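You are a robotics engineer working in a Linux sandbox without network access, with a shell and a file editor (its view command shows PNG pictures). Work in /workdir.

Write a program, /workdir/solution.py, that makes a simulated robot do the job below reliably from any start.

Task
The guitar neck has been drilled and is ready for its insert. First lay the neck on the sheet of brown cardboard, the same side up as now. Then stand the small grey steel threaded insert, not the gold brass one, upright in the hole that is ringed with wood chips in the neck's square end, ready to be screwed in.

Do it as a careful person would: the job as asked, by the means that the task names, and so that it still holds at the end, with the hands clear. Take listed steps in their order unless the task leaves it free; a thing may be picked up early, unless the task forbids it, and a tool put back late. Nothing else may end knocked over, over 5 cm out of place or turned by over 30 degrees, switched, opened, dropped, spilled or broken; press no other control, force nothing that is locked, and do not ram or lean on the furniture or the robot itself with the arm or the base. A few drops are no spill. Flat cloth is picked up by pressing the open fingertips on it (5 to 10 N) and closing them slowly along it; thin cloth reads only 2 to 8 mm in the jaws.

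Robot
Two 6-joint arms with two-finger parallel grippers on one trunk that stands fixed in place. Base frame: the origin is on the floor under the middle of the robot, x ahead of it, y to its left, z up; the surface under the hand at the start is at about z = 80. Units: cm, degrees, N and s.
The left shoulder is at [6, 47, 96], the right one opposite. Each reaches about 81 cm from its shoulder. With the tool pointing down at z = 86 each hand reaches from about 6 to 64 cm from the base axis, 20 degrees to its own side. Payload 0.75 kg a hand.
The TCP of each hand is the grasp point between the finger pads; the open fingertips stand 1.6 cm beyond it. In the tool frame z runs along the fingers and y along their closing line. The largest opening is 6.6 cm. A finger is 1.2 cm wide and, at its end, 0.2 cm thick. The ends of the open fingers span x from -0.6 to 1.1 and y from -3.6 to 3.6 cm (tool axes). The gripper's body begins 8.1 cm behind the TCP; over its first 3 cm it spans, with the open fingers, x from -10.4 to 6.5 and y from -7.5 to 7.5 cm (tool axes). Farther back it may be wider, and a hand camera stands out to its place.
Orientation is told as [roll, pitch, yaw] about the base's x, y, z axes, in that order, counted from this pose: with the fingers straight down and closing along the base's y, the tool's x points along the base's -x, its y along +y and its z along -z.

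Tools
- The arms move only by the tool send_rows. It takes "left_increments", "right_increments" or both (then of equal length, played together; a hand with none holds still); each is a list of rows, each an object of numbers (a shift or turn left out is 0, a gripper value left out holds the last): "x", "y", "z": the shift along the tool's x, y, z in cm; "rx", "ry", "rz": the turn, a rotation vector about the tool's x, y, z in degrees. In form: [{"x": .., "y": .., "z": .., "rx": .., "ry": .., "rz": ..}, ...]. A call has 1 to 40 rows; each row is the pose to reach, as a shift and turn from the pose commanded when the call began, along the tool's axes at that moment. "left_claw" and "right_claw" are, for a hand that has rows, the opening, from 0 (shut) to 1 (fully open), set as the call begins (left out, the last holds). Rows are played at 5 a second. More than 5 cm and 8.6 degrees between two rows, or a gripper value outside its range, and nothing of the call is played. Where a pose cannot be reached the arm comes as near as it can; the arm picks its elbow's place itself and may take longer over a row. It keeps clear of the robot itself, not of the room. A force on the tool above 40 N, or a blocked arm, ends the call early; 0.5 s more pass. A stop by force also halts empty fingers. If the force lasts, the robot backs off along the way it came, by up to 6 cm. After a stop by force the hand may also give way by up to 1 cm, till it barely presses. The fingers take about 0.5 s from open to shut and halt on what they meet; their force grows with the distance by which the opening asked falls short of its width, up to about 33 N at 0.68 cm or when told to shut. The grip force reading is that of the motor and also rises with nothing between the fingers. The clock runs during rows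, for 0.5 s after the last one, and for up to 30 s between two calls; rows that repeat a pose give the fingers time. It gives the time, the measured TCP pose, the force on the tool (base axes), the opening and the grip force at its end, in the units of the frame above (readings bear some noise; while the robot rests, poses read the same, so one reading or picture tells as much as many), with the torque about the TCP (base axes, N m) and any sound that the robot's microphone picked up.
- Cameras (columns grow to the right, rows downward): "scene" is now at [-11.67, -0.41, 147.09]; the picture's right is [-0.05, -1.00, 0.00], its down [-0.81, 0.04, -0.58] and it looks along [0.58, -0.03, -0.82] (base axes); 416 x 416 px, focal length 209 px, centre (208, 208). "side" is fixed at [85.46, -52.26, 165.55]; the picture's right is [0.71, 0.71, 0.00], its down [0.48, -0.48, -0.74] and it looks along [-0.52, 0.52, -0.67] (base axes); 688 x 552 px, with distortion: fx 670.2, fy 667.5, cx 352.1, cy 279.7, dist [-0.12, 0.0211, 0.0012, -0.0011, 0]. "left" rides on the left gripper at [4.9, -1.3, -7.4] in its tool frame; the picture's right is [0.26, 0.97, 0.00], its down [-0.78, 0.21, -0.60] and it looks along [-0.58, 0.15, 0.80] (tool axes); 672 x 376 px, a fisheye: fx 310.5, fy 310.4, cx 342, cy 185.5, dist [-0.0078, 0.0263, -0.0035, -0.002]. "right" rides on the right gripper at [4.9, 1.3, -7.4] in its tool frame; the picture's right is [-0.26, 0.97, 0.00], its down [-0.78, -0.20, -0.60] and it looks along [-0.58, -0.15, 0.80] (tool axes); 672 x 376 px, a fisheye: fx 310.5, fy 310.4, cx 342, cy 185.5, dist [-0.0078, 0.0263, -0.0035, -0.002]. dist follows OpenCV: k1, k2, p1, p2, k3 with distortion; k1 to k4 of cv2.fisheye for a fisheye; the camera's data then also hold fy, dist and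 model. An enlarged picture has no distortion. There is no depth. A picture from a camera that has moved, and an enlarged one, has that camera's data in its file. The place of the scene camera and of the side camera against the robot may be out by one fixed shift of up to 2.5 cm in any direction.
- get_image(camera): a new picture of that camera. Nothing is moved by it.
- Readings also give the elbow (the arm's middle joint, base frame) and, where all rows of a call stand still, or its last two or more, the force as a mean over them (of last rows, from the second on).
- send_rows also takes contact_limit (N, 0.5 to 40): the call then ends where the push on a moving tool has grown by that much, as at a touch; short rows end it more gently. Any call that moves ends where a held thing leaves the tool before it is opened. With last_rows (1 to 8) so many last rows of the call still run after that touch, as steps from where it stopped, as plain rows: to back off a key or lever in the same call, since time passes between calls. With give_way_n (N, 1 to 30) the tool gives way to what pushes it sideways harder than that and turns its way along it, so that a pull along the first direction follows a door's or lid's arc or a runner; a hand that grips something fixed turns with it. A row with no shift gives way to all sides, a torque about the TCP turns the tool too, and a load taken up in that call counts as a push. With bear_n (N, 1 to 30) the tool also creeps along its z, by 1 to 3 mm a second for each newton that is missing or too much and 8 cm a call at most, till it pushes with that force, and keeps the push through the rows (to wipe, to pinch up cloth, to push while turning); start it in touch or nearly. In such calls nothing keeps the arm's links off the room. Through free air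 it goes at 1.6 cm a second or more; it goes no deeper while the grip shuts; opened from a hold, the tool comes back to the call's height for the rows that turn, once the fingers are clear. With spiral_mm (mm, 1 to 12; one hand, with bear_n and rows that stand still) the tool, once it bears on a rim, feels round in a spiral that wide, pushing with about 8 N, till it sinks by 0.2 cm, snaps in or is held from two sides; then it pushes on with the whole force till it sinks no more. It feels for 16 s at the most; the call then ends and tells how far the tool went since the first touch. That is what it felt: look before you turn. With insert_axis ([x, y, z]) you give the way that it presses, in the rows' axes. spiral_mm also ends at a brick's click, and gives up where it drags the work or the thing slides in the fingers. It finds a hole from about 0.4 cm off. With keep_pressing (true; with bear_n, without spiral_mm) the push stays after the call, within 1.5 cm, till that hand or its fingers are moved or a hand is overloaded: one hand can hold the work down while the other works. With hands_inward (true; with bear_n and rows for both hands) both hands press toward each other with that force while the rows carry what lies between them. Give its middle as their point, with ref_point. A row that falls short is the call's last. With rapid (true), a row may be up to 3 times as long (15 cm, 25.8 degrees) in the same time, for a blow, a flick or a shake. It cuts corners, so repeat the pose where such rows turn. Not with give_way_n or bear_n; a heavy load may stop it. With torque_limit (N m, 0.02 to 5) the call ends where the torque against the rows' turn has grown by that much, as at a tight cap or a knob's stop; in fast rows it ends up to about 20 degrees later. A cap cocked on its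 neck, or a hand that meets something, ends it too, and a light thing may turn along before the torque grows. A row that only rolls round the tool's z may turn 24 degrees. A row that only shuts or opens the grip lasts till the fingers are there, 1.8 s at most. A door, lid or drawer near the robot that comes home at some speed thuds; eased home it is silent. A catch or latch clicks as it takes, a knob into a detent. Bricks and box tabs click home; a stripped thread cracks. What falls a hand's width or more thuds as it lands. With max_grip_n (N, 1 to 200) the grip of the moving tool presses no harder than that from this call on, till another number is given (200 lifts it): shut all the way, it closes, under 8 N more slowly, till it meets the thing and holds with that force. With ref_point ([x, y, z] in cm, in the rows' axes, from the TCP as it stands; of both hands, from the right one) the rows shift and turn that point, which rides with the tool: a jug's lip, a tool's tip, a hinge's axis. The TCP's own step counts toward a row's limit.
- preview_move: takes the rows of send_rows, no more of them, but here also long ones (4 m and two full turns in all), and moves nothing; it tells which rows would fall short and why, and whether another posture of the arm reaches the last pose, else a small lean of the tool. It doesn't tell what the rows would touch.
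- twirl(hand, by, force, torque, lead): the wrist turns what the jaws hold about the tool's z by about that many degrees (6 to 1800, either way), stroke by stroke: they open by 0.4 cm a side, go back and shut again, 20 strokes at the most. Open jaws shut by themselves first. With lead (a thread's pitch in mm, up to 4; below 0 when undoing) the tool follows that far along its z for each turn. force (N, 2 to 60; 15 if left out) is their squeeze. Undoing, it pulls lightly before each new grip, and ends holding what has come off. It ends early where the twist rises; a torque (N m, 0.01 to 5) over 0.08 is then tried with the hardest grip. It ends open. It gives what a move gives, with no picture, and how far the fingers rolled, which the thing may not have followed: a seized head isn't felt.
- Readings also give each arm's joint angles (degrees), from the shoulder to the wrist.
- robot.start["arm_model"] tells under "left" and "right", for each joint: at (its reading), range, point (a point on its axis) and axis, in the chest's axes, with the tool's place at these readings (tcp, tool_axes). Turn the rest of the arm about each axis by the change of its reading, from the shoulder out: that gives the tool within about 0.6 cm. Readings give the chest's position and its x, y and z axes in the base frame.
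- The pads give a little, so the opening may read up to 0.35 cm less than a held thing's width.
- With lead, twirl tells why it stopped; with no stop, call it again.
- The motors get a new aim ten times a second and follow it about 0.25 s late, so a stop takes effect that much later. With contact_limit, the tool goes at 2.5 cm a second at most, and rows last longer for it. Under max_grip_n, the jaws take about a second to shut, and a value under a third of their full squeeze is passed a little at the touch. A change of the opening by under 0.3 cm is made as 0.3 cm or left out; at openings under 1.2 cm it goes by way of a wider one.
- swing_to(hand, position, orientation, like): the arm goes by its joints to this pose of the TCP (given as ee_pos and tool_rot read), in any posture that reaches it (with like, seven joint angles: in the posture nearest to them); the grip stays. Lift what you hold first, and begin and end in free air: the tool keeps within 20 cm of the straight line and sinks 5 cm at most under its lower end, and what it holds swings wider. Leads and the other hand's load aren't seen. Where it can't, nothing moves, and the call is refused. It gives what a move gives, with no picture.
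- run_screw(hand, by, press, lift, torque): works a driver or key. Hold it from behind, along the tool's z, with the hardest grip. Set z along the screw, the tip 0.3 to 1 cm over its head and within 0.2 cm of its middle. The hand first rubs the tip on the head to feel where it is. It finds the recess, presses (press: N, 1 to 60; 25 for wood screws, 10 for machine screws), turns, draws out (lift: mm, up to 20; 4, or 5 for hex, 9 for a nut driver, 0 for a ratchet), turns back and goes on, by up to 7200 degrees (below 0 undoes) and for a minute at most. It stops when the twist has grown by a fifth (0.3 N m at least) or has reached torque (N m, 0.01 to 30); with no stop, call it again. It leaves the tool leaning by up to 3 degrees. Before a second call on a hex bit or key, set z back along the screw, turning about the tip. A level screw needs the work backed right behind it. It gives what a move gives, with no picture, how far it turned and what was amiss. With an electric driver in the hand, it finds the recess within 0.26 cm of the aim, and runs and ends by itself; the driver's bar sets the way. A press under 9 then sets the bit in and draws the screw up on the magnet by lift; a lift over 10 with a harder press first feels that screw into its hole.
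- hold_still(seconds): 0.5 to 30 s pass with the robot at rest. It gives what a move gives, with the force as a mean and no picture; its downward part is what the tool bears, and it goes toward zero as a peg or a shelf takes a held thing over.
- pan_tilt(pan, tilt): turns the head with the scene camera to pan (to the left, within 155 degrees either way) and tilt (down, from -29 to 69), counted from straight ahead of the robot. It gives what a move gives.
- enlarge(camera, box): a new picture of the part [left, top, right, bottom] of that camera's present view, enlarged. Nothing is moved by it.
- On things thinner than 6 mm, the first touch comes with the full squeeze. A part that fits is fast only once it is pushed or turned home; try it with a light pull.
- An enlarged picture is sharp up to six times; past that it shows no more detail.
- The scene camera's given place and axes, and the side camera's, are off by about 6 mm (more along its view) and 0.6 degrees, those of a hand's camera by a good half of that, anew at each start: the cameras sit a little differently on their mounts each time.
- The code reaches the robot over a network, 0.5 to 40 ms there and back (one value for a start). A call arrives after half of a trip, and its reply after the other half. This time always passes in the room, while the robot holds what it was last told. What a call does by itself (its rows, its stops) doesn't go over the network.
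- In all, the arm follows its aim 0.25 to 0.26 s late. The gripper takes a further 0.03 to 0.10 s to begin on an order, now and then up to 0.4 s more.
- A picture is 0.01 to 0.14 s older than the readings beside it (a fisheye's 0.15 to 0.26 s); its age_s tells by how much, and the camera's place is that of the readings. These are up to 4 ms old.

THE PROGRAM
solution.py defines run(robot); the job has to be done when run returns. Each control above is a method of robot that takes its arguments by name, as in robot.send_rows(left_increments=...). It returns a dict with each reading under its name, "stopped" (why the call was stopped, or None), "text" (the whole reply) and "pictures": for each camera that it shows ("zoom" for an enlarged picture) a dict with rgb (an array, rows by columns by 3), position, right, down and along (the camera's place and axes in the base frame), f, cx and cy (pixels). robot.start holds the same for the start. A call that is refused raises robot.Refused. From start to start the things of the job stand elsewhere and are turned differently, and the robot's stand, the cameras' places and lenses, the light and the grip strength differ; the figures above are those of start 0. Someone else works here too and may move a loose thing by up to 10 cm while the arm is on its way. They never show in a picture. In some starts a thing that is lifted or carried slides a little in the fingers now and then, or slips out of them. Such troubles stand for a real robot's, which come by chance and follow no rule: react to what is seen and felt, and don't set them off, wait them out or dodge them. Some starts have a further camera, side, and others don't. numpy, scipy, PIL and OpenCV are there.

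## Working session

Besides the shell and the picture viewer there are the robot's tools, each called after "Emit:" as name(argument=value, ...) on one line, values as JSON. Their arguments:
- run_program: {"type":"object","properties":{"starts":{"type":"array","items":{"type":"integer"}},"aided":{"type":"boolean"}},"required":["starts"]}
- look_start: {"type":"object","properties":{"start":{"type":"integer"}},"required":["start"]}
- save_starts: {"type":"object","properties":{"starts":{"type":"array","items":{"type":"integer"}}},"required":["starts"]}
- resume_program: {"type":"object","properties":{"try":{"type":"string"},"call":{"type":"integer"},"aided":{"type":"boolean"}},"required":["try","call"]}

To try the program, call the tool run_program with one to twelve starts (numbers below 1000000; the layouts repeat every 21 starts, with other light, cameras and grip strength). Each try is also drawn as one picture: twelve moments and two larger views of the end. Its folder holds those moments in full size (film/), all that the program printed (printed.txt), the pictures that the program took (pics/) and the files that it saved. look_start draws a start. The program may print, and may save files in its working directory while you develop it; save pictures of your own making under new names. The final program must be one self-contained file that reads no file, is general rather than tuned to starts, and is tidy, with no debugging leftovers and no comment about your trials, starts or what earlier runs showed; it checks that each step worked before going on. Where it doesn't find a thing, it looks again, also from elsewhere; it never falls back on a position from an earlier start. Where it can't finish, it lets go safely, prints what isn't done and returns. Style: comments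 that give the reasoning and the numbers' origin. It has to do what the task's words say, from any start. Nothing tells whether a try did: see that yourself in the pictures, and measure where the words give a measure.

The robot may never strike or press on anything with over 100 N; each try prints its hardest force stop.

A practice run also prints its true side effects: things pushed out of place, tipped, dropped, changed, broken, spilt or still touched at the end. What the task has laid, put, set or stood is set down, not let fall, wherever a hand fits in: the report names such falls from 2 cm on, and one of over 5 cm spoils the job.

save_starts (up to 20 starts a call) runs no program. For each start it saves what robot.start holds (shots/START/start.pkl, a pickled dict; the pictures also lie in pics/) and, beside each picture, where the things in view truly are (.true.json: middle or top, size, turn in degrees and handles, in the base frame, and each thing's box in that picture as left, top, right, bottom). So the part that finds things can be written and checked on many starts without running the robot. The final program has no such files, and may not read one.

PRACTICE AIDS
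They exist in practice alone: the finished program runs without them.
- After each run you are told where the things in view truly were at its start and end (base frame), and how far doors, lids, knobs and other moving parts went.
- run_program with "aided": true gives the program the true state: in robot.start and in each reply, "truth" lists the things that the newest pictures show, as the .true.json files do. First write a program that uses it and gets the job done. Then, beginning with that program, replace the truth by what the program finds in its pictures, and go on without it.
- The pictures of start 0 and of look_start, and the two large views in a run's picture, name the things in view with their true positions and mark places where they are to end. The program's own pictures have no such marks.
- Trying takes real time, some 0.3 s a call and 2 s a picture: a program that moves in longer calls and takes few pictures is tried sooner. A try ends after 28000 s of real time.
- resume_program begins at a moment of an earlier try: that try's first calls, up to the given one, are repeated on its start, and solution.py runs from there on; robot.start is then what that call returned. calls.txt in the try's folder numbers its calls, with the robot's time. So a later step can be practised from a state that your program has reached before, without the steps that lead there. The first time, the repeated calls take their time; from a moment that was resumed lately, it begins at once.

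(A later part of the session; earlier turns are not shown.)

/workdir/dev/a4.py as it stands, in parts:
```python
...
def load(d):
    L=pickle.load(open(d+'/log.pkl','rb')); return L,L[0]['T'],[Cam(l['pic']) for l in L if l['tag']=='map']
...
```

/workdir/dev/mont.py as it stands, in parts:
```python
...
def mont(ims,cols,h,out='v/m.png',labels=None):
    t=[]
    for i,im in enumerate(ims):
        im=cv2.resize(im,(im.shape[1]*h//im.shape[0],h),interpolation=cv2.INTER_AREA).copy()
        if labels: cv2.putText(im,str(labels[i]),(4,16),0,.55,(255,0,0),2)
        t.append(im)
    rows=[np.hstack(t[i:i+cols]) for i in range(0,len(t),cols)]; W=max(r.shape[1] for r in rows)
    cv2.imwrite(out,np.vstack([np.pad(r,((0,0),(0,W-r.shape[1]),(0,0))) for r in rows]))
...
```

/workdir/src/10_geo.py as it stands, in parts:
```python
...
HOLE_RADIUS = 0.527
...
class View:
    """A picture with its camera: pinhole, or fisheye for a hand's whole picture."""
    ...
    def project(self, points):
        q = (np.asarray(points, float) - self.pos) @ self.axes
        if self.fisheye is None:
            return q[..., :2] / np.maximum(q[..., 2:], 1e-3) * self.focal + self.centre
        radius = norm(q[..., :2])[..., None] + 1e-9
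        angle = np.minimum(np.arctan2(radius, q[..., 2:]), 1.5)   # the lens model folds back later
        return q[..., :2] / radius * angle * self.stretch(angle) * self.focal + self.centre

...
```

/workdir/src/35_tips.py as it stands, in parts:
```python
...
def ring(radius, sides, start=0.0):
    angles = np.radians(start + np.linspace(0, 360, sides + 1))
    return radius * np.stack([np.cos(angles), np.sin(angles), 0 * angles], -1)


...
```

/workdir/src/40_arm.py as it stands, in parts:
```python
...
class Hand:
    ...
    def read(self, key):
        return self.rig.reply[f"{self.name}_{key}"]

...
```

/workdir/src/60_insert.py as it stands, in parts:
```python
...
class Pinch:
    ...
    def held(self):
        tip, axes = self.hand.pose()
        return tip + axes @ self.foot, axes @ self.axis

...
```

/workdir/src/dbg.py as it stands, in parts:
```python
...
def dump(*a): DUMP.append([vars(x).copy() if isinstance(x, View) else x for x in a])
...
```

```bash
cd /workdir && cat src/20_map.py src/30_reg.py src/35_tips.py src/50_neck.py
```

```text
# ---------------------------------------------------------------- the head camera's map

class Survey:
    """Enlarged head pictures of the bench, and what is found in them."""

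    LOW, HIGH = (10, -76), (92, 82)     # the part of the bench that the arms can work on

    def __init__(self, views):
        self.views, self.eye = views, views[0].pos.copy()
        self.sheet = self.neck = self.steel = self.brass = None

    def colours(self, points):
        total, weights = 0, 0
        for view in self.views:
            colours, inset = view.sample(points)
            weight = np.clip(inset / 20, 0, 1).astype(np.float32)
            total, weights = total + colours * weight[..., None], weights + weight
        return total / np.maximum(weights, 1e-6)[..., None], weights > 0

    def lower_camera(self, by):
        self.eye[2] -= by
        for view in self.views:
            view.pos = self.eye.copy()

    def relevel(self, xy, z, new_z):
        eye = self.eye
        return eye[:2] + (xy - eye[:2]) * (eye[2] - new_z) / (eye[2] - z)

    def find_sheet(self):
        """The rectangle of the sheet's size that is more like card inside than outside.

        Card is yellower than the bench, and its flutes run across the bench's grain.
        """
        step, best = 0.2, (0, None)
        rgb, seen = self.colours(at_height(grid(self.LOW, self.HIGH, step / 2), SHEET_Z))
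        slope_x, slope_y = (blur(np.abs(g), 3) for g in np.gradient(blur(brightness(rgb), 1.2)))
        card = blur(ratio(rgb, 1, 2), 2) + 0.1 * (slope_y - slope_x) / (slope_y + slope_x + 1e-5)
        layers = np.dstack([card, seen & (blur(ratio(rgb, 0, 2), 2) > 0.3)])[::2, ::2]
        size = layers.shape[1::-1]
        half_x, half_y = np.round(SHEET_SIZE[::-1] / 2 / step).astype(int)
        for yaw in np.arange(-25, 25.1, 0.5):
            warp = cv2.getRotationMatrix2D((size[0] / 2, size[1] / 2), yaw, 1)
            image, valid = cv2.split(cv2.warpAffine(layers.astype(np.float32), warp, size))
            score = 0
            for axis, half, box in ((0, half_x, (2 * half_y, 5)), (1, half_y, (5, 2 * half_x))):
                rise = np.roll(image, -4, axis) - np.roll(image, 4, axis)
                rise *= np.minimum(np.roll(valid, -4, axis), np.roll(valid, 4, axis)) > 0.99
                edge = cv2.blur(np.clip(rise / 0.15, -1, 1), box, borderType=cv2.BORDER_CONSTANT)
                score = score + (np.roll(edge, half, axis) - np.roll(edge, -half, axis)) / 4
            row, col = peak(score)
            if score[row, col] > best[0]:
                pixel = cv2.invertAffineTransform(warp) @ [col, row, 1]
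                best = (score[row, col], Frame(self.LOW + step * pixel[::-1], 90 - yaw))
        if best[0] < 0.45:                  # 1 would be a full step along all four sides
            raise Trouble("the cardboard sheet is not to be seen")
        self.sheet = best[1]

    def find_neck(self, ground, leeway):
        """The red-brown chips, with six dark tuner holes at the neck's length from them.

        Returns how much longer than it is the neck looks.
        """
        step, top, best = 0.1, ground + NECK_HEIGHT, (0, None, None)
        xy = grid(self.LOW, self.HIGH, step)
        rgb, seen = self.colours(at_height(xy, top))
        rgb[~seen] = np.median(rgb[seen], 0)
        light, red = brightness(rgb), ratio(rgb, 0, 1)
        dots = blur(light, 7) - blur(light, 2.5)            # tuned to holes 1 cm wide
        chips = blur(red, 12) - blur(red, 40)               # tuned to a patch 5 cm wide

        def value(image, points):
            index = np.round((points - xy[0, 0]) / step).astype(int)
            index = np.clip(index, 0, np.array(image.shape[:2]) - 1)
            return image[index[..., 0], index[..., 1]]

        def middle(point):
            """The centre of darkness of the hole near a point."""
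            for reach in (0.7, 0.6, 0.6):
                near = point + grid((-1, -1), (1.01, 1.01), step)
                weight = np.maximum(value(dots, near) - 0.1, 1e-6) * (norm(near - point) < reach)
                point = (value(xy, near) * weight[..., None]).sum((0, 1)) / weight.sum()
            return point

        yaws, scales = np.arange(0, 360, 0.2), np.arange(1 - leeway, 1 + leeway, 0.004)
        pattern = np.array([Frame((0, 0), yaw).world(TUNERS) for yaw in yaws])
        pattern = pattern[:, None] * scales[:, None, None]
        for patch in peaks(chips, 51, 0.08)[:8]:
            near = xy[patch] + grid((-1.2, -1.2), (1.21, 1.21), step)
            hole = near[peak(value(dots - blur(red, 3), near))]
            # The two weakest of the six are left out: they may be hidden.
            score = np.sort(value(dots, hole + pattern), -1)[..., 2]
            if score.max() > best[0]:
                best = (score.max(), hole, hole + pattern[peak(score)])
        if best[0] < 0.25:
            raise Trouble("the neck is not to be seen")
        shown = value(dots, best[2]) > 0.6 * best[0]
        found = np.array([middle(p) for p in [best[1], *best[2][shown]]]) @ [1, 1j]
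        model = np.vstack([[0, 0], TUNERS[shown]]) @ [1, 1j]
        gain = np.polyfit(model, found, 1)[0]
        # Chips may hide the hole, so along the neck the tuner holes count for more.
        origin = found.mean() - model.mean() * gain / abs(gain)
        self.neck = Frame((origin.real, origin.imag), np.angle(gain, deg=True))
        return abs(gain)

    def find_inserts(self):
        """Small spots on plain ground: steel is far less yellow than card or wood, brass more."""
        step = 0.1
        xy = grid(self.LOW, self.HIGH, step)
        rgb, seen = self.colours(at_height(xy, SHEET_Z + INSERT_HEIGHT / 2))
        light, yellow = blur(brightness(rgb), 1), blur(ratio(rgb, 1, 2), 1)
        search = seen & (inside_sheet(self.sheet, xy) > -10) & (outside_neck(self.neck, xy) > 0.5)
        steels, brasses = [], []
        for row, col in peaks(np.abs(blur(yellow, 4) - blur(yellow, 14)) * search, 25, 0.07):
            near = np.s_[max(row - 25, 0):row + 26, max(col - 25, 0):col + 26]
            away = norm(xy[near] - xy[row, col])
            ring = (away > 1.6) & (away < 2.4) & search[near]
            if ring.sum() < 200:
                continue
            tint = yellow[near] - np.median(yellow[near][ring])
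            shade = light[near] - np.median(light[near][ring])
            body = (np.hypot(tint, shade / 2) > 0.2) & (away < 1.6)
            hue, plain = np.median(tint[away < 0.6]), np.mean(np.abs(tint[ring]) < 0.12)
            # Seen at a slant, an insert covers about 2.5 cm2 and shows its dark socket.
            if 1.3 < body.sum() * step ** 2 < 3.8 and shade[body].min() < -0.3 and plain > 0.7:
                place = xy[near][body].mean(0)
                on_sheet = inside_sheet(self.sheet, place) > 0
                # Steel reads about -0.4 and brass +0.3. Off the sheet lie other small things.
                if abs(hue) > 0.18 and (on_sheet or plain > 0.95):
                    (steels if hue < 0 else brasses).append((on_sheet + plain + abs(hue), *place))
        self.steel, self.brass = (np.array(max(spots)[1:]) if spots else None
                                  for spots in (steels, brasses))


# ---------------------------------------------------------------- a hand's picture on the map

def bare_ground(rgb):
    """Wood or card, as against the black arms, the grey floor and coloured tools."""
    red = rgb[..., 0]
    lit = red > 0.4 * np.percentile(red, 90)
    return lit & (red > 1.25 * rgb[..., 2]) & (red > 0.96 * rgb[..., 1])


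def pattern(rgb, mask, sigma):
    """The grain of one size in brightness and in hue, evened out in contrast; 0 off the mask."""
    mask = cv2.erode(mask.astype(np.uint8), np.ones((3, 3), np.uint8)).astype(np.float32)

    def smooth(image, width):
        return blur(image * mask, width) / (blur(mask, width) + 1e-4)

    layers = []
    for image in (brightness(rgb), ratio(rgb, 1, 2)):
        grain = smooth(image, sigma) - smooth(image, 3.5 * sigma)
        layers.append(grain * mask / np.sqrt(smooth(grain ** 2, 6 * sigma) + 0.008 ** 2))
    return np.dstack(layers), mask > 0


class Patch:
    """The part of the map that a hand's camera sees, at one coarseness."""

    def __init__(self, survey, view, step, margin):
        height = view.pos[2] - BENCH_Z
        reach = 2.2 * height                    # farther out the view is too flat to match
        xy = grid(view.pos[:2] - reach - margin, view.pos[:2] + reach + margin, 1.0)
        rows, cols = np.nonzero((view.sample(at_height(xy, BENCH_Z))[1] > 0)
                                & (norm(xy - view.pos[:2]) < reach))
        xy = grid(xy[rows.min(), cols.min()] - margin, xy[rows.max(), cols.max()] + margin, step)
        self.step, self.reach = step, reach
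        self.points = at_height(xy, surface_z(survey.sheet, xy))
        rgb, seen = survey.colours(self.points)
        # Standing things look different from the two cameras, and hide what is behind them.
        flat = np.minimum(outside_neck(survey.neck, xy), outside_neck(
            survey.neck, survey.relevel(xy, BENCH_Z, BENCH_Z + NECK_HEIGHT))) > 0.5
        self.flat = flat & seen
        self.map, self.mask = pattern(rgb, self.flat & bare_ground(rgb), 1.0)

    def seen_by(self, view):
        rgb, inset = view.sample(self.points)
        near = norm(self.points[..., :2] - view.pos[:2]) < self.reach
        usable = near & (inset > 2)
        ground = np.zeros_like(usable)
        ground[usable] = bare_ground(rgb[usable])
        return rgb, ground

    def refine(self, view, rounds):
        """Gauss-Newton on the camera's six freedoms. Returns the view and the correlation."""
        score = 0.0
        for _ in range(rounds):
            rgb, ground = self.seen_by(view)
            image, mask = pattern(rgb, ground & self.flat, 1.0)
            mask = cv2.erode((mask & self.mask).astype(np.uint8), np.ones((3, 3), np.uint8)) > 0
            if mask.sum() * self.step ** 2 < 40:
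                return view, 0.0
            slope = np.stack(np.gradient((image + self.map) / 2, self.step, axis=(0, 1)), -1)[mask]
            a, b = image[mask], self.map[mask]
            score = (a * b).sum() / np.sqrt((a * a).sum() * (b * b).sum())
            # A ray's end that sinks by dz also slides along the ground by dz * (x, y) / z.
            arm = (self.points[mask] - view.pos)[:, None]
            sink = -(slope * arm[..., :2]).sum(-1, keepdims=True) / arm[..., 2:]
            by_shift = np.concatenate([slope, sink], -1)
            jacobian = np.concatenate([by_shift, np.radians(np.cross(arm, by_shift))], -1)
            weight = 1 / (1 + (a - b) ** 2)
            jacobian, weighted = jacobian.reshape(-1, 6), (jacobian * weight[..., None]).reshape(-1, 6)
            change = np.linalg.solve(weighted.T @ jacobian + np.eye(6), weighted.T @ (a - b).ravel())
            change *= 1.6                       # noise in the slopes makes the plain step short
            view = view.moved(view.pos, change[:3], turn(change[3:]))
            if np.abs(change).max() < 0.1 * self.step:
                break
        return view, score


def match_to_map(survey, view, pivot, tilts, margin):
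    """Where the camera truly is on the map: tries turns about the pivot and shifts, then refines."""
    coarse, pad = Patch(survey, view, 0.35, margin + 2), int(margin / 0.35)
    guesses = []
    for tilt in itertools.product(tilts, repeat=3):
        tried = view.moved(pivot, 0, turn(tilt))
        image, mask = pattern(*coarse.seen_by(tried), 1.0)
        fit = cv2.matchTemplate(coarse.map, image[pad:-pad, pad:-pad], cv2.TM_CCORR)
        shift = at_height((np.array(peak(fit)) - pad) * coarse.step, 0.0)
        guesses.append((fit.max() / np.sqrt(mask.sum() + 1), tried.moved(pivot, shift, np.eye(3))))
    guesses.sort(key=lambda guess: -guess[0])
    results = [coarse.refine(guess, 12) for _, guess in guesses[:6]]
    view, score = max(results, key=lambda result: result[1])
    for step in (0.18, 0.09):
        if score > 0.2:
            view, score = Patch(survey, view, step, 1).refine(view, 10)
    return view, score


# ---------------------------------------------------------------- outlines in a hand's picture

class Edges:
    """Rates how well outlines in space lie on the dark-to-light steps of a picture."""

    def __init__(self, view, image, sigma, contrast):
        rows, cols = np.gradient(blur(image, sigma))
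        self.view, self.slope = view, np.dstack([cols, rows]) * np.float32(2.5 * sigma / contrast)

    def steps(self, outlines):
        """For each piece of lines that run anticlockwise round something dark: -1 to 1."""
        uv = self.view.project(outlines)
        middle = ((uv[..., 1:, :] + uv[..., :-1, :]) / 2).astype(np.float32)
        along = unit(np.diff(uv, axis=-2))
        flat = middle.reshape(-1, *middle.shape[-2:])
        slope = cv2.remap(self.slope, flat, None, cv2.INTER_LINEAR).reshape(middle.shape)
        return np.tanh(slope[..., 1] * along[..., 0] - slope[..., 0] * along[..., 1])

    def rate(self, outlines):
        return self.steps(outlines).mean(-1)


def divided(corners, pieces):
    """A line through corners with so many pieces to each side."""
    at = np.linspace(0, len(corners) - 1, (len(corners) - 1) * pieces + 1)
    return np.stack([np.interp(at, range(len(corners)), c) for c in np.transpose(corners)], -1)


def ring(radius, sides, start=0.0):
    angles = np.radians(start + np.linspace(0, 360, sides + 1))
    return radius * np.stack([np.cos(angles), np.sin(angles), 0 * angles], -1)


def climb(rate, start, scales):
    """The nearest best fit, and its rating."""
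    simplex = np.vstack([np.zeros(len(start)), np.eye(len(start))])
    fit = minimize(lambda x: -rate(start + x * scales), simplex[0], method="Nelder-Mead",
                   options=dict(initial_simplex=simplex, xatol=0.02, fatol=1e-4))
    return start + fit.x * scales, -fit.fun


def sight_axes(view, point):
    """Across, across, and along the line of sight to a point, as rows."""
    along = unit(point - view.pos)
    across = unit(np.cross(view.axes[:, 1], along))
    return np.array([across, np.cross(along, across), along])


def likely_shifts(edges, point, outline, reach):
    """The few shifts across the line of sight that lay an outline round a point best on edges."""
    shifts = grid((-reach, -reach), (reach, reach), 0.025) @ sight_axes(edges.view, point)[:2]
    ratings = np.array([edges.rate(point + row[:, None] + outline) for row in shifts], np.float32)
    return [shifts[index] for index in peaks(ratings, 9, -1)[:4]]


def tipping(axis):
    """The shortest turn that takes the vertical to this axis."""
    pivot = np.cross(UP, axis)
    return turn(pivot * np.degrees(np.arctan2(norm(pivot), axis[2])) / (norm(pivot) + 1e-9))


def find_socket(view, guess, reach, axis=UP):
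    """The insert's top, by its dark hexagon: centre, axis, and how well it fits.

    The hexagon's known size gives its distance, and its foreshortening gives the tilt.
    """
    sight, image, tipped = sight_axes(view, guess), brightness(view.rgb), tipping(axis)
    scale = view.focal[0] / norm(guess - view.pos)          # pixels to the cm
    scale *= max(-sight[2] @ axis, 0.2) ** 0.5              # a slanting view needs finer edges
    rough, fine = Edges(view, image, 0.035 * scale, 0.3), Edges(view, image, 1.2, 0.4)
    middling = Edges(view, image, 0.014 * scale, 0.4)
    hexagon = divided(ring(SOCKET_FLATS / np.sqrt(3), 6), 10)
    fits = []

    def axes(x):
        return tipped @ turn([x[4], x[5], 0]) @ turn(x[3] * UP)

    def outline(x):
        return guess + x[:3] @ sight + hexagon @ axes(x).T

    for shift in likely_shifts(rough, guess, ring(0.53 * SOCKET_FLATS, 18) @ tipped.T, reach):
        tries = [np.r_[sight @ shift, angle, 0, 0] for angle in range(0, 60, 6)]
        x, scales = max(tries, key=lambda x: rough.rate(outline(x))), np.array([0.02, 0.02, 0.4, 4, 3, 3])
        for edges in (rough, middling, fine):
            x, rating = climb(lambda x: edges.rate(outline(x)), x, scales)
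            scales = scales / 2
        fits.append((rating * (abs(x[2]) < 1.5 + reach), x))
    rating, x = max(fits, key=lambda fit: fit[0])
    return guess + x[:3] @ sight, axes(x) @ UP, rating


def find_hole(view, guess, reach):
    """The middle of the hole's mouth, by its rim. Only bare wood is bright in blue, not chips."""
    sight, scale = sight_axes(view, guess), view.focal[0] / norm(guess - view.pos)
    blue, rim = np.log(view.rgb[..., 2] + np.float32(25)), ring(HOLE_RADIUS, 72)
    rough = Edges(view, blue, 0.03 * scale, 0.4)
    finer = [Edges(view, blue, 0.012 * scale, 0.5), Edges(view, blue, 1.2, 0.6)]
    fits = []
    for shift in likely_shifts(rough, guess, rim[::2], reach):
        x, scales = sight @ shift, np.array([0.02, 0.02, 0.3])
        for edges in (rough, *finer):
            x, rating = climb(lambda x: edges.rate(guess + x @ sight + rim), x, scales)
            scales = scales / 2
        fits.append((rating * (abs(x[2]) < 1 + reach), x))
    rating, x = max(fits, key=lambda fit: fit[0])
    return guess + x @ sight, rating


# ---------------------------------------------------------------- step 1: the neck

# The hands hold the square heel behind the hole, and the shaft just short of the nut.
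HEEL_GRIP, HEAD_GRIP = -3.0, 38.5
LEANS = np.arange(10, 39, 2)            # leaning more, the camera's mount would touch the head


def neck_holds(rig, neck):
    """For each hand: where along the neck it grips, and which way it leans (to the middle)."""
    heel, head = rig.hands if neck.axes[1, 0] < 0 else rig.hands[::-1]
    return {heel: (HEEL_GRIP, 0), head: (HEAD_GRIP, 180)}


def hold_pose(neck, hold, lean, z):
    return at_height(neck.world([hold[0], 0]), z), leaning(neck.yaw + hold[1], lean)


def plan_carry(rig, survey):
    """The best place for the neck on the sheet, and the lean of each hand for the carry."""
    sheet, neck, holds = survey.sheet, survey.neck, neck_holds(rig, survey.neck)
    square = neck.yaw + (sheet.yaw - neck.yaw + 90) % 180 - 90
    middles = sheet.world(grid((-7, -14), (7.1, 14.1), (0.5)).reshape(-1, 2))
    best = (np.inf, None, None)

    def over(value, limit):
        return np.maximum(value - limit, 0)

    for skew in np.arange(-12, 12.1, 2):
        # The frame at the origin stands for all places; the others' points shift instead.
        turned = Frame((0, 0), square + skew)
        holes = middles - turned.world([NECK_MIDDLE, 0])
        margin = inside_sheet(sheet, holes[:, None] + turned.world(NECK_RIM)).min(-1)
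        cost = 2 * over(2, margin) + 0.05 * norm(middles - sheet.origin) + 0.03 * abs(skew)
        cost[margin < 0.5] = np.inf
        for insert, room in ((survey.steel, 3.2), (survey.brass, 2.6)):    # fingers go round the steel
            if insert is not None:
                gap = outside_neck(turned, insert - holes)
                cost += 3 * over(room, gap) + 100 * (gap < 1.8)
        leans = {}
        for hand, hold in holds.items():
            costs = []
            for lean in LEANS:
                tip, axes = hold_pose(turned, hold, lean, SHEET_Z + 3)
                tips = tip + at_height(holes, 0.0)
                span = np.maximum(hand.span(tips, axes), hand.span(*hold_pose(neck, hold, lean, BENCH_Z + 7)))
                # Only the room over the sheet is seen to be free; tools stand beyond its ends.
                outboard = np.abs(sheet.local(hand.wrist(tips, axes))[:, 0])
                costs.append(0.3 * over(span, EASY_SPAN) ** 2 + 20 * over(span, MAX_SPAN) + 0.03 * lean
                             + (0.7 * over(outboard, 25) if hand.side < 0 else 0))
            cost += np.min(costs, 0)
            leans[hand] = LEANS[np.argmin(costs, 0)]
            if hold[0] == HEEL_GRIP:                # this hand will also have to reach the hole
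                cost += over(norm(holes - hand.shoulder[:2]), 62)
        i = np.argmin(cost)
        if cost[i] < best[0]:
            best = (cost[i], Frame(holes[i], turned.yaw), {hand: leans[hand][i] for hand in holds})
    log('plan', best[0], best[1].origin, best[1].yaw, list(best[2].values()))
    if best[0] > 90:
        raise Trouble("there is no free place on the sheet that both hands reach")
    return best[1:]


def calibrate(hand, survey):
    """Over the near corner of the sheet: a light ground for the fingertips, edges for the map."""
    hand.grip(FULL_OPENING)
    for outward, inside, height in ((20, 2, 14), (15, 4, 17), (18, -1, 11)):
        spots = survey.sheet.world([[outward * hand.side, way * (SHEET_SIZE[1] / 2 - inside)] for way in (-1, 1)])
        spot = spots[np.argmin(spots[:, 0])]
        toward = heading(spot - hand.shoulder[:2])
        try:
            hand.move(at_height(spot, SHEET_Z + height), leaning(toward, 0), step=4)
            picture = hand.look()
            hand.find_seat(picture)
            hand.locate(survey, picture, wide=True)
            return
        except Trouble as trouble:
            log(trouble)
            hand.seat = None
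    raise Trouble(f"the {hand.name} hand can't find itself on the map")


def check_chips(hand, survey):
    """Someone may have moved the neck since the map was made: are the chips still there?"""
    step = 0.15
    points = at_height(survey.neck.origin + grid((-6, -6), (6, 6), step), BENCH_Z + NECK_HEIGHT)
    places = []
    for rgb, _ in (survey.colours(points), hand.corrected(hand.look()).sample(points)):
        red = ratio(rgb, 0, 1)
        red = blur(np.clip(red - np.median(red), 0, 0.4), 1.5 / step)
        places.append(points[peak(red)] if red.max() > 0.1 else np.full(3, np.inf))
        log('chips', places[-1], red.max())
    if not np.isfinite(places).all() or norm(places[0] - places[1]) > 1.2:
        raise Trouble("the neck is no longer where it was seen")


def lay_neck(rig, survey):
    """Carry the neck with a hand near each end: its length would twist it out of one."""
    neck, holds = survey.neck, neck_holds(rig, survey.neck)
    place, leans = plan_carry(rig, survey)
    heel_hand = min(holds, key=holds.get)
    # The tips go down to 0.6 over the bench. The lift clears the inserts by 2 cm.
    depth, lift = 0.6, 3.8

    def poses(frame, height):
        return {hand: hold_pose(frame, hold, leans[hand], BENCH_Z + height) for hand, hold in holds.items()}

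    def check_hold():
        for hand, (along, _) in holds.items():
            if abs(hand.read("opening") - 2 * np.interp(along, *NECK_OUTLINE.T)) > 0.6:
                raise Trouble(f"the {hand.name} hand has no proper hold of the neck")

    rig.grip(dict.fromkeys(holds, FULL_OPENING))
    rig.move(poses(neck, 10), step=4)
    for hand in holds:
        hand.locate(survey)
    rig.move(poses(neck, 4.4), step=1.2)
    check_chips(heel_hand, survey)
    rig.move(poses(neck, depth), step=0.5)
    if any(hand.tip()[2] > BENCH_Z + depth + 0.7 for hand in holds):
        raise Trouble("a finger came down on the neck")
    rig.grip(dict.fromkeys(holds, 0))
    try:
        # In stages: after each, what the load has made an arm sag is added to its height.
        sag = dict.fromkeys(holds, 0.2)
        for part in (0, 0.15, 0.4, 0.7, 1):
            check_hold()
            frame = Frame(neck.origin + part * (place.origin - neck.origin),
                          neck.yaw + part * (place.yaw - neck.yaw))
            rig.move({hand: (tip + sag[hand] * UP, axes) for hand, (tip, axes)
                      in poses(frame, depth + lift).items()}, step=1.2 if part else 0.5)
            for hand in holds:
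                sag[hand] += 0.6 * (BENCH_Z + depth + lift - hand.tip()[2])
        check_hold()
        rig.move(poses(place, depth + SHEET_Z - BENCH_Z - 0.3), step=0.3)
    except Trouble:
        rig.move({hand: (at_height(hand.tip(), BENCH_Z + depth), hand.axes) for hand in holds}, step=0.3)
        raise
    finally:
        rig.relax(holds)
        rig.grip(dict.fromkeys(holds, FULL_OPENING))
        rig.move({hand: (at_height(hand.tip(), BENCH_Z + 5), hand.axes) for hand in holds}, step=0.7)
```

```bash
cd /workdir && cat dev/sum.py dev/mont.py && ls runs | tail -15 && ls runs/026_start11 && grep -n -A200 'TRUTH taken' runs/026_start11/log.txt | tail -150 | cut -c1-190
```

```text
import sys,glob,re
runs=sorted(glob.glob('runs/*_start*'))
n=int(sys.argv[1]); keys=sys.argv[2].split(',') if len(sys.argv)>2 else ['TROUBLE','STOP','RESULT','DONE','NO STEEL','direct','staged','Error','line ']
for r in runs[-n:]:
    print('==',r)
    for l in open(r+'/log.txt'):
        if l.startswith('TRUTH end') or (l.startswith('TRUTH') and any(k.startswith('TRUTH') and l.startswith(k) for k in keys)):
            T=eval(l[l.index('['):]); print('  ',l.split()[1],[(t[0],t[1],t[3]) for t in T if t[0]=='steel' or (t[0]=='neck' and t[3] is None)])
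        elif any(k in l for k in keys) and not l.startswith('TRUTH'): print('  ',re.sub(r'(\.\d\d)\d+',r'\1',l.rstrip())[:170])
import sys,pickle,glob,cv2,numpy as np
def mont(ims,cols,h,out='v/m.png',labels=None):
    t=[]
    for i,im in enumerate(ims):
        im=cv2.resize(im,(im.shape[1]*h//im.shape[0],h),interpolation=cv2.INTER_AREA).copy()
        if labels: cv2.putText(im,str(labels[i]),(4,16),0,.55,(255,0,0),2)
        t.append(im)
    rows=[np.hstack(t[i:i+cols]) for i in range(0,len(t),cols)]; W=max(r.shape[1] for r in rows)
    cv2.imwrite(out,np.vstack([np.pad(r,((0,0),(0,W-r.shape[1]),(0,0))) for r in rows]))
if __name__=='__main__':
    f=sorted(glob.glob('runs/*/log.pkl'))[-1] if sys.argv[1]=='-' else sys.argv[1]+'/log.pkl'
    L=[l for l in pickle.load(open(f,'rb')) if len(sys.argv)<5 or l['tag'] in sys.argv[4].split(',')]
    mont([l['pic']['rgb'][:,:,::-1] for l in L],int(sys.argv[2]),int(sys.argv[3]),labels=[l['tag'] for l in L])
024_start2
024_start4
024_start5
024_start6
025_start0
025_start1
025_start10
025_start11
025_start13
025_start2
025_start5
025_start7
025_start8
025_start9
026_start11
calls.txt
dump.pkl
film
film.png
log.pkl
log.txt
pics
printed.txt
solution.py
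82-   left at [48.74 13.58 84.93] miss [ 0.12 -0.1   0.01] [-0.02  0.14 -0.22] F [2.7, -3.4, 6.8] 3.04
83-socket [0.1  0.76 0.03] [0.19 0.76] 0.93 0
84-   left at [48.68 13.69 82.52] miss [ 0.07  0.01 -0.  ] [ 0.26 -0.02 -0.02] F [3.1, -5.1, 4.7] 3.04
85-socket [-0.05  0.01  0.06] [0.25 0.66] 0.93 0
86-   left at [48.69 13.73 81.62] miss [ 0.07  0.05 -0.  ] [ 0.21 -0.07 -0.01] F [4.6, -4.1, 4.9] 3.04
87-socket [-0.03 -0.01 -0.05] [0.19 0.22] 0.95 0
88-   left at [48.56 13.66 80.82] miss [-0.03 -0.01 -0.04] [ 0.19  0.2  -0.08] F [0.7, -0.2, 5.3] 3.04
89-   left at [48.54 13.7  80.8 ] miss [-0.02  0.04 -0.02] [0.14 0.03 0.12] F [-0.4, 0.3, -1.1] 3.04
90-grip [('left', 1.15, 20.9, array([48.5 , 13.68, 80.85]))]
91-socket [0.04 0.04 0.1 ] [0.32 0.11] 0.98 0
92-held [0.17 0.06 0.37] 0.33392113272302004
93:TRUTH taken [('guitar', [53.7, -5.9, 81.7], -93.0, 0), ('steel', [48.6, 12.9, 81.1], -71.0, 0), ('neck', [55.2, 20.4, 81.3], -93.0, None), ('brass', [65.9, -5.9, 81.0], -93.0, 0), ('neck'
94-   left at [48.48 13.6  85.6 ] miss [-0.02 -0.08 -0.1 ] [0.11 0.43 0.01] F [-1.1, 2.2, -9.9] 1.15
95-socket [-0.04  0.03 -0.02] [ 0.59 -0.01] 0.93 0
96-held [0.22 0.06 0.37] 0.5850969754959365
97-   left at [55.65 21.59 85.63] miss [ 0.02  0.07 -0.09] [ 0.3   0.22 -0.11] F [-19.3, 10.9, -0.8] 1.15
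98-   left at [55.96 21.43 85.58] miss [ 0.04  0.06 -0.15] [0.03 0.07 0.09] F [-20.5, 10.7, 0.1] 1.15
99-socket [ 0.11 -0.04 -0.09] [0.02 0.63] 0.95 0
100-held [0.14 0.07 0.5 ] 0.6270381340949365
101-hole [55.34 21.29 82.93] [-0.23 -0.34 -0.17] 0.5
102-   left at [55.53 21.13 85.33] miss [-0.01  0.03 -0.01] [-0.01  0.21  0.16] F [18.9, -9.0, -2.8] 1.15
103-socket [-0.1   0.02  0.1 ] [0.2  0.45] 0.97 0
104-held [0.21 0.05 0.38] 0.48836876599072127
105-hole [55.68 21.17 82.53] [ 0.34 -0.11 -0.4 ] 0.35
106-   left at [55.97 21.03 84.38] miss [ 0.04  0.04 -0.06] [-0.01  0.21  0.16] F [-17.0, 9.0, 1.6] 1.15
107-socket [0.03 0.02 0.01] [0.16 0.31] 0.97 0
108-held [0.18 0.08 0.37] 0.34847194799982933
109-hole [55.8  21.15 82.44] [ 0.12 -0.02 -0.09] 0.31
110-   left at [56.   20.86 85.  ] miss [ 0.02 -0.07 -0.04] [ 0.16  0.31 -0.23] F [-1.9, 2.5, -9.2] 1.15
111-socket [-0.02 -0.03 -0.04] [0.26 0.17] 0.97 0
112-held [0.2  0.04 0.41] 0.3127559834832116
113-hole [55.51 21.22 82.74] [-0.17  0.05  0.21] 0.38
114-   left at [55.89 20.89 84.67] miss [ 0.13 -0.15 -0.13] [ 0.06 -0.06  0.03] F [20.9, -13.3, -3.1] 1.15
115-socket [0.01 0.01 0.01] [-0.31  0.32] 0.95 0
116-held [0.19 0.06 0.4 ] 0.44322725421730474
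117-hole [55.65 21.15 82.59] [ 0.14 -0.07 -0.15] 0.34
118-   left at [55.96 20.93 85.56] miss [ 0.09 -0.04 -0.12] [-0.1   0.03  0.07] F [-2.6, 0.9, -9.6] 1.15
119-socket [ 0.   -0.    0.04] [-0.09  0.55] 0.97 0
120-held [0.18 0.05 0.37] 0.5540898617039606
121-hole [55.26 21.32 83.13] [-0.25  0.1   0.39] 0.48
122-   left at [55.63 20.93 85.25] miss [ 0.11 -0.2  -0.09] [-0.19  0.08  0.14] F [23.2, -12.0, -2.4] 1.15
123-socket [-0.03 -0.01 -0.03] [-0.07  0.56] 0.97 0
124-held [0.2  0.03 0.39] 0.565441824336522
125-hole [55.71 21.18 82.49] [ 0.45 -0.14 -0.64] 0.35
126-   left at [56.06 21.05 85.23] miss [-0.03  0.1  -0.2 ] [-0.02 -0.01  0.1 ] F [-19.3, 10.3, -0.3] 1.15
127-socket [ 0.02  0.04 -0.01] [-0.13  0.41] 0.95 0
128-held [0.21 0.07 0.4 ] 0.4307552487848356
129-hole [55.25 21.32 83.1 ] [-0.45  0.13  0.61] 0.52
130-   left at [55.52 21.05 85.38] miss [-0.01 -0.04  0.04] [0.16 0.12 0.12] F [22.3, -11.5, -2.9] 1.15
131-socket [-0.02  0.01  0.02] [0.1  0.16] 0.97 0
132-held [0.23 0.08 0.38] 0.18674096030377688
133-hole [55.26 21.34 83.06] [ 0.01  0.02 -0.04] 0.49
134-TRUTH over [('guitar', [53.7, -5.9, 81.7], -93.0, 0), ('steel', [55.5, 20.2, 85.6], -61.0, 0), ('neck', [55.2, 20.4, 81.3], -93.0, None), ('brass', [65.9, -5.9, 81.0], -93.0, 0), ('neck'
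135-   left at [55.55 21.2  83.99] miss [ 0.16  0.02 -0.12] [ 0.19 -0.03 -0.04] F [5.1, -2.7, 6.3] 1.15
136-down 0.6 [ 0.24 -0.02  0.48]
137-   left at [55.61 21.12 83.46] miss [ 0.3  -0.09  0.15] [-0.01 -0.59  0.14] F [10.5, -6.0, 12.0] 1.15
138-down -0.2 [ 0.3  -0.09 -0.05]
139-   left at [55.74 21.01 84.67] miss [ 0.13 -0.11  0.01] [ 0.06 -0.06  0.03] F [-2.7, 1.2, -8.2] 1.15
140-   left at [55.78 21.07 85.78] miss [0.17 0.01 0.07] [ 0.02 -0.15  0.04] F [4.4, -2.8, -8.3] 1.15
141-socket [-0.04 -0.04  0.07] [ 0.84 -0.28] 0.97 0
142-held [0.25 0.03 0.3 ] 0.8826702431152659
143-hole [55.28 21.3  83.05] [ 0.03 -0.03 -0.03] 0.5
144-   left at [55.74 21.15 85.14] miss [ 0.09  0.07 -0.18] [-0.1   0.03  0.07] F [-7.1, 3.0, 2.3] 1.15
145-socket [-0.01  0.01 -0.02] [ 1.09 -0.46] 0.97 0
146-held [0.27 0.03 0.31] 1.1819778955953497
147-hole [55.18 21.34 82.93] [-0.1   0.04 -0.12] 0.51
148-TRUTH over [('guitar', [53.7, -5.9, 81.7], -93.0, 0), ('steel', [55.7, 20.3, 85.4], -61.0, 1), ('neck', [55.3, 20.4, 81.3], -93.0, None), ('brass', [65.9, -5.9, 81.0], -93.0, 0), ('neck'
149-   left at [55.52 21.04 83.99] miss [ 0.08 -0.13  0.02] [-0.06  0.12  0.06] F [5.0, -1.6, 5.5] 1.15
150-down 0.6 [ 0.15 -0.18  0.62]
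151-   left at [55.55 21.01 83.48] miss [ 0.18 -0.21  0.31] [-0.2  -0.15  0.09] F [10.5, -6.3, 11.8] 1.15
152-down -0.2 [ 0.18 -0.21  0.11]
153-   left at [55.53 20.96 84.56] miss [-0.02 -0.05 -0.11] [ 0.15  0.1  -0.18] F [-1.6, 1.7, -9.5] 1.12
154-   left at [55.69 21.17 85.57] miss [ 0.04  0.11 -0.  ] [-0.07 -0.1   0.11] F [2.2, -1.3, -9.3] 1.12
155-socket [0.01 0.02 0.06] [-0.21 -0.07] 0.96 0
156-held [0.23 0.06 0.27] 0.22051323211312565
157-hole [55.52 21.2  83.06] [ 0.29 -0.13  0.07] 0.58
158-   left at [55.67 20.99 85.11] miss [-0.19  0.04 -0.17] [0.04 0.29 0.05] F [-16.8, 10.7, 1.2] 1.12
159-socket [-0.   -0.03 -0.  ] [ 0.15 -0.05] 0.96 0
160-held [0.21 0.03 0.27] 0.156226351045939
161-hole [55.47 21.2  83.1 ] [-0.05  0.01  0.04] 0.57
162-TRUTH over [('guitar', [53.8, -6.0, 81.7], -94.0, 0), ('steel', [55.6, 20.2, 85.4], -74.0, 0), ('neck', [55.5, 20.3, 81.3], -94.0, None), ('brass', [66.0, -5.9, 81.0], -93.0, 0), ('neck'
163-   left at [55.77 21.13 84.03] miss [0.1  0.05 0.02] [ 0.03  0.07 -0.  ] F [3.8, -3.2, 7.2] 1.12
164-down 0.6 [0.18 0.01 0.62]
165-   left at [55.84 21.02 83.41] miss [ 0.25 -0.1   0.2 ] [-0.05 -0.47 -0.  ] F [8.2, -4.9, 13.0] 1.12
166-down -0.2 [ 0.25 -0.1  -0.  ]
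167-   left at [55.84 21.07 84.49] miss [-0.    0.05 -0.11] [0.16 0.11 0.02] F [-3.2, 1.1, -9.0] 1.12
168-   left at [55.88 21.07 85.38] miss [-0.    0.1  -0.22] [0.21 0.2  0.01] F [-1.8, -0.8, -9.0] 1.12
169-socket [ 0.05 -0.02  0.  ] [-0.45 -0.14] 0.96 0
170-held [0.15 0.04 0.29] 0.47200599954436717
171-hole [55.8  21.08 83.1 ] [ 0.31 -0.12  0.02] 0.45
172-   left at [56.31 20.97 85.25] miss [ 0.22  0.07 -0.07] [-0.19  0.07  0.04] F [-20.9, 11.2, -0.4] 1.12
173-socket [ 0.01  0.02 -0.01] [-0.55  0.18] 0.97 0
174-held [0.15 0.06 0.3 ] 0.5787680579083109
175-hole [55.75 21.12 83.12] [-0.05  0.04  0.03] 0.48
176-TRUTH over [('guitar', [53.9, -6.1, 81.7], -94.0, 0), ('steel', [56.3, 20.1, 85.6], -74.0, 1), ('neck', [55.8, 20.2, 81.3], -94.0, None), ('brass', [66.0, -5.9, 81.0], -93.0, 0), ('neck'
177-   left at [55.94 20.89 84.05] miss [ 0.07 -0.08  0.  ] [0.03 0.07 0.09] F [4.2, -2.6, 5.5] 1.12
178-down 0.6 [ 0.15 -0.13  0.6 ]
179-   left at [55.88 20.94 83.44] miss [ 0.09 -0.08  0.19] [-0.07 -0.11  0.01] F [2.5, -3.2, 9.0] 1.12
180-down -0.2 [ 0.09 -0.08 -0.01]
181-   left at [55.85 21.02 84.5 ] miss [-0.04  0.08 -0.14] [ 0.03  0.07 -0.  ] F [-2.3, 0.3, -8.6] 1.12
182-   left at [56.09 21.   85.54] miss [ 0.01  0.13 -0.11] [-0.1   0.03  0.07] F [-3.2, 0.8, -10.3] 1.12
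183-socket [-0.02  0.    0.02] [ 0.06 -0.05] 0.96 0
184-held [0.17 0.05 0.27] 0.07765450511424465
185-hole [56.12 20.93 82.79] [ 0.34 -0.17 -0.32] 0.39
186-   left at [56.44 20.64 85.  ] miss [ 0.03 -0.07 -0.01] [-0.11  0.02 -0.03] F [-19.6, 13.3, -1.4] 1.12
187-socket [ 0.03  0.01 -0.02] [0.05 0.06] 0.96 0
188-held [0.16 0.07 0.3 ] 0.08186315748830843
189-hole [56.09 20.93 82.82] [-0.03  0.01  0.03] 0.39
190-TRUTH over [('guitar', [53.9, -6.2, 81.7], -94.0, 0), ('steel', [56.4, 19.8, 85.3], -71.0, 0), ('neck', [55.9, 20.1, 81.3], -94.0, None), ('brass', [66.0, -5.9, 81.0], -93.0, 0), ('neck'
191-   left at [56.25 20.71 83.85] miss [ 0.05 -0.09  0.1 ] [ 0.11  0.02 -0.07] F [5.5, -1.9, 5.4] 1.12
192-down 0.6 [ 0.13 -0.13  0.7 ]
193-   left at [56.43 20.65 83.39] miss [ 0.3  -0.19  0.44] [-0.18 -0.51 -0.03] F [11.2, -7.8, 14.2] 1.12
194-down -0.2 [ 0.31 -0.19  0.24]
195-   left at [56.31 20.58 84.58] miss [-0.12 -0.07 -0.01] [-0.19  0.07  0.04] F [-0.7, 0.9, -8.4] 1.12
196-   left at [56.42 20.69 85.19] miss [ 0.01  0.01 -0.15] [-0.09  0.26  0.13] F [-3.1, 0.7, -9.0] 1.12
197-socket [-0.03  0.    0.03] [0.19 0.18] 0.95 0
198-held [0.17 0.06 0.26] 0.2594215498521054
199-hole [55.91 21.01 83.11] [-0.19  0.08  0.3 ] 0.53
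200-   left at [56.19 20.77 85.3 ] miss [-0.02 -0.02 -0.01] [-0.2  -0.15 -0.01] F [22.8, -12.6, -2.5] 1.12
201-socket [ 0.05 -0.02  0.  ] [-0.14  0.16] 0.96 0
202-held [0.13 0.07 0.27] 0.20815209934036985
203-hole [55.95 20.99 83.05] [ 0.04 -0.02 -0.06] 0.54
204-TRUTH over [('guitar', [53.9, -6.2, 81.7], -94.0, 0), ('steel', [56.2, 19.9, 85.6], -71.0, 0), ('neck', [55.9, 20.1, 81.3], -94.0, None), ('brass', [66.0, -5.9, 81.0], -93.0, 0), ('neck'
205-   left at [56.   20.84 83.87] miss [-0.01 -0.04 -0.11] [ 0.11  0.01 -0.17] F [0.3, 0.3, 5.3] 1.12
206-down 0.6 [ 0.07 -0.08  0.49]
207-   left at [56.11 20.82 83.4 ] miss [ 0.18 -0.1   0.22] [-0.09 -0.34 -0.14] F [-2.6, 0.7, 7.9] 1.12
208-down -0.2 [ 0.18 -0.1   0.02]
209-   left at [56.12 20.84 84.7 ] miss [0.   0.02 0.1 ] [-0.25 -0.23  0.1 ] F [3.4, -1.9, -8.0] 1.12
210-   left at [56.15 20.72 85.52] miss [-0.07 -0.04 -0.06] [-0.06  0.09 -0.24] F [-2.5, 2.2, -9.1] 1.12
211-socket [-0.05  0.   -0.03] [ 0.59 -0.55] 0.96 0
212-held [0.19 0.06 0.28] 0.8073223443993381
213-hole [56.09 20.9  83.05] [ 0.16 -0.1  -0.03] 0.57
214-   left at [56.25 20.73 85.06] miss [-0.15  0.05 -0.22] [0.09 0.39 0.14] F [-19.8, 10.8, 0.4] 1.12
215-socket [ 0.02 -0.01  0.04] [ 0.65 -0.45] 0.96 0
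216-held [0.16 0.05 0.26] 0.7898443273058771
217-hole [56.08 20.91 83.08] [-0.02  0.01  0.03] 0.54
218-TRUTH over [('guitar', [54.0, -6.3, 81.7], -94.0, 0), ('steel', [56.2, 19.9, 85.4], -75.0, 1), ('neck', [56.1, 20.0, 81.3], -94.0, None), ('brass', [66.0, -5.9, 81.0], -93.0, 0), ('neck'
219-   left at [56.27 20.82 83.92] miss [ 0.06  0.03 -0.04] [0.08 0.16 0.09] F [4.4, -3.6, 6.6] 1.12
220-down 0.6 [ 0.14 -0.01  0.56]
221-   left at [56.26 20.85 83.4 ] miss [0.14 0.02 0.24] [ 0.11 -0.18  0.27] F [11.9, -6.0, 12.1] 1.12
222-down -0.2 [0.14 0.02 0.04]
223-   left at [56.25 20.84 83.42] miss [-0.01 -0.01  0.02] [-0.05 -0.1  -0.09] F [2.4, -2.1, -1.1] 1.12
224-grip [('left', 3.01, 0.0, array([56.28, 20.91, 83.44]))]
225-socket [-0.06 -0.03 -0.04] [0.26 0.07] 0.97 0
226-RESULT [ 0.07 -0.01 -0.  ] 0.2732128466049673
227-TRUTH open [('guitar', [54.0, -6.2, 81.7], -95.0, 0), ('steel', [56.2, 20.0, 83.7], -75.0, 0), ('neck', [56.2, 20.0, 81.3], -95.0, None), ('brass', [66.0, -6.0, 81.0], -93.0, 0), ('neck'
228-   left at [56.13 20.97 86.32] miss [-0.15  0.06 -0.12] [-0.12  0.17 -0.17] F [-2.2, 1.8, -10.0] 3.01
229-DONE
230-   left at [56.11 20.93 93.9 ] miss [-0.02 -0.04 -0.1 ] [-0.01 -0.23 -0.05] F [-2.0, 1.5, -9.1] 3.01
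231-TRUTH end [('guitar', [54.0, -6.2, 81.7], -95.0, 0), ('steel', [56.2, 20.0, 83.7], -75.0, 0), ('neck', [56.2, 20.0, 81.3], -95.0, None)]
```

```bash
cd /workdir && cat dev/t3.py; cat > dev/t5.py <<'EOF'
import sys,pickle,glob,cv2,numpy as np
sys.path.insert(0,'.'); sys.path.insert(0,'dev')
src=''.join(open(f).read() for f in sorted(glob.glob('src/[1-3]*.py')))
exec(src)
from mont import mont
np.set_printoptions(precision=2,suppress=True,linewidth=200)
def mk(d):
    v=View.__new__(View); v.__dict__.update(d); return v
if __name__=='__main__':
    ims=[];labs=[]
    for f in sorted(glob.glob(sys.argv[1]+'/dump.pkl')):
        for d in pickle.load(open(f,'rb')):
            if d[0]!='hole': continue
            v=mk(d[1]); found,rating,held=d[4:7]
            im=v.rgb[:,:,::-1].copy()
            uv=v.project(found+ring(HOLE_RADIUS,24))
            for p in uv: cv2.circle(im,tuple(int(round(c)) for c in p),1,(0,255,0),-1)
            c=np.round(v.project(found)).astype(int); im=np.pad(im,((200,200),(200,200),(0,0)))[c[1]+200-150:c[1]+200+150,c[0]+200-150:c[0]+200+150]
            ims.append(im); labs.append('%.2f z%.2f h%.1f'%(rating,found[2],held[2]-83.1))
    a,b=int(sys.argv[2]),int(sys.argv[3])
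    mont(ims[a:b],5,300,labels=labs[a:b]); print(len(ims), v.rgb.shape)
EOF
python3 dev/t5.py runs/026_start11 0 15
```

```text
import pickle,sys,time,os
sys.path.insert(0,'dev')
exec(open('src/10_geo.py').read()+open('src/35_tips.py').read())
from mont import mont
np.set_printoptions(precision=2,suppress=True,linewidth=200)
dp=np.array([-.43,-.75,-.1]); dR=turn([.27,-3.1,-1.1]); ims=[]
def draw(im,v,line,c):
    cv2.polylines(im,[np.round(v.project(line)*16).astype(np.int32)],False,c,1,cv2.LINE_AA,4)
for l in pickle.load(open(f'runs/{sys.argv[1]}_start3/log.pkl','rb')):
    v=View(l['pic']).moved(np.array(l['r']['left_ee_pos']),dp,dR); T={t['name']:t for t in l['own']['truth']}
    im=v.rgb[:,:,::-1].copy(); out=[l['tag'][:10]]
    if 'steel threaded insert' in T:
        s=T['steel threaded insert']; g=np.array(s['centre'])+[0,0,.65]; t=time.time()
        top,axis,r=find_socket(v,g,.6); out+=['sock',(top-g)@sight_axes(v,g).T,np.degrees(axis[:2]),s['tilt'],round(float(r),2),round(time.time()-t,1)]
        R=turn(np.degrees(np.cross(UP,axis)))
        draw(im,v,top+ring(.3,36)@R.T,(0,255,0)); draw(im,v,top+ring(.47,36)@R.T,(0,255,0)); draw(im,v,top+ring(.6,36)@R.T-axis*.3,(0,255,255)); draw(im,v,top+ring(.5,36)@R.T-axis*1.3,(0,255,255))
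    if 'neck heel hole' in T and l['tag'] in('overhole','aligned','down') or 'above(' in l['tag']:
        g=np.array(T['neck heel hole']['top'])+[0,0,1.8]; c,r=find_hole(v,g,.6); out+=['hole',(c-g)@sight_axes(v,g).T,round(float(r),2)]
        draw(im,v,c+ring(HOLE_RADIUS,36),(255,255,0))
    print(*out); ims.append(im)
mont(ims[:12],4,420)
21 (672, 672, 3)
```

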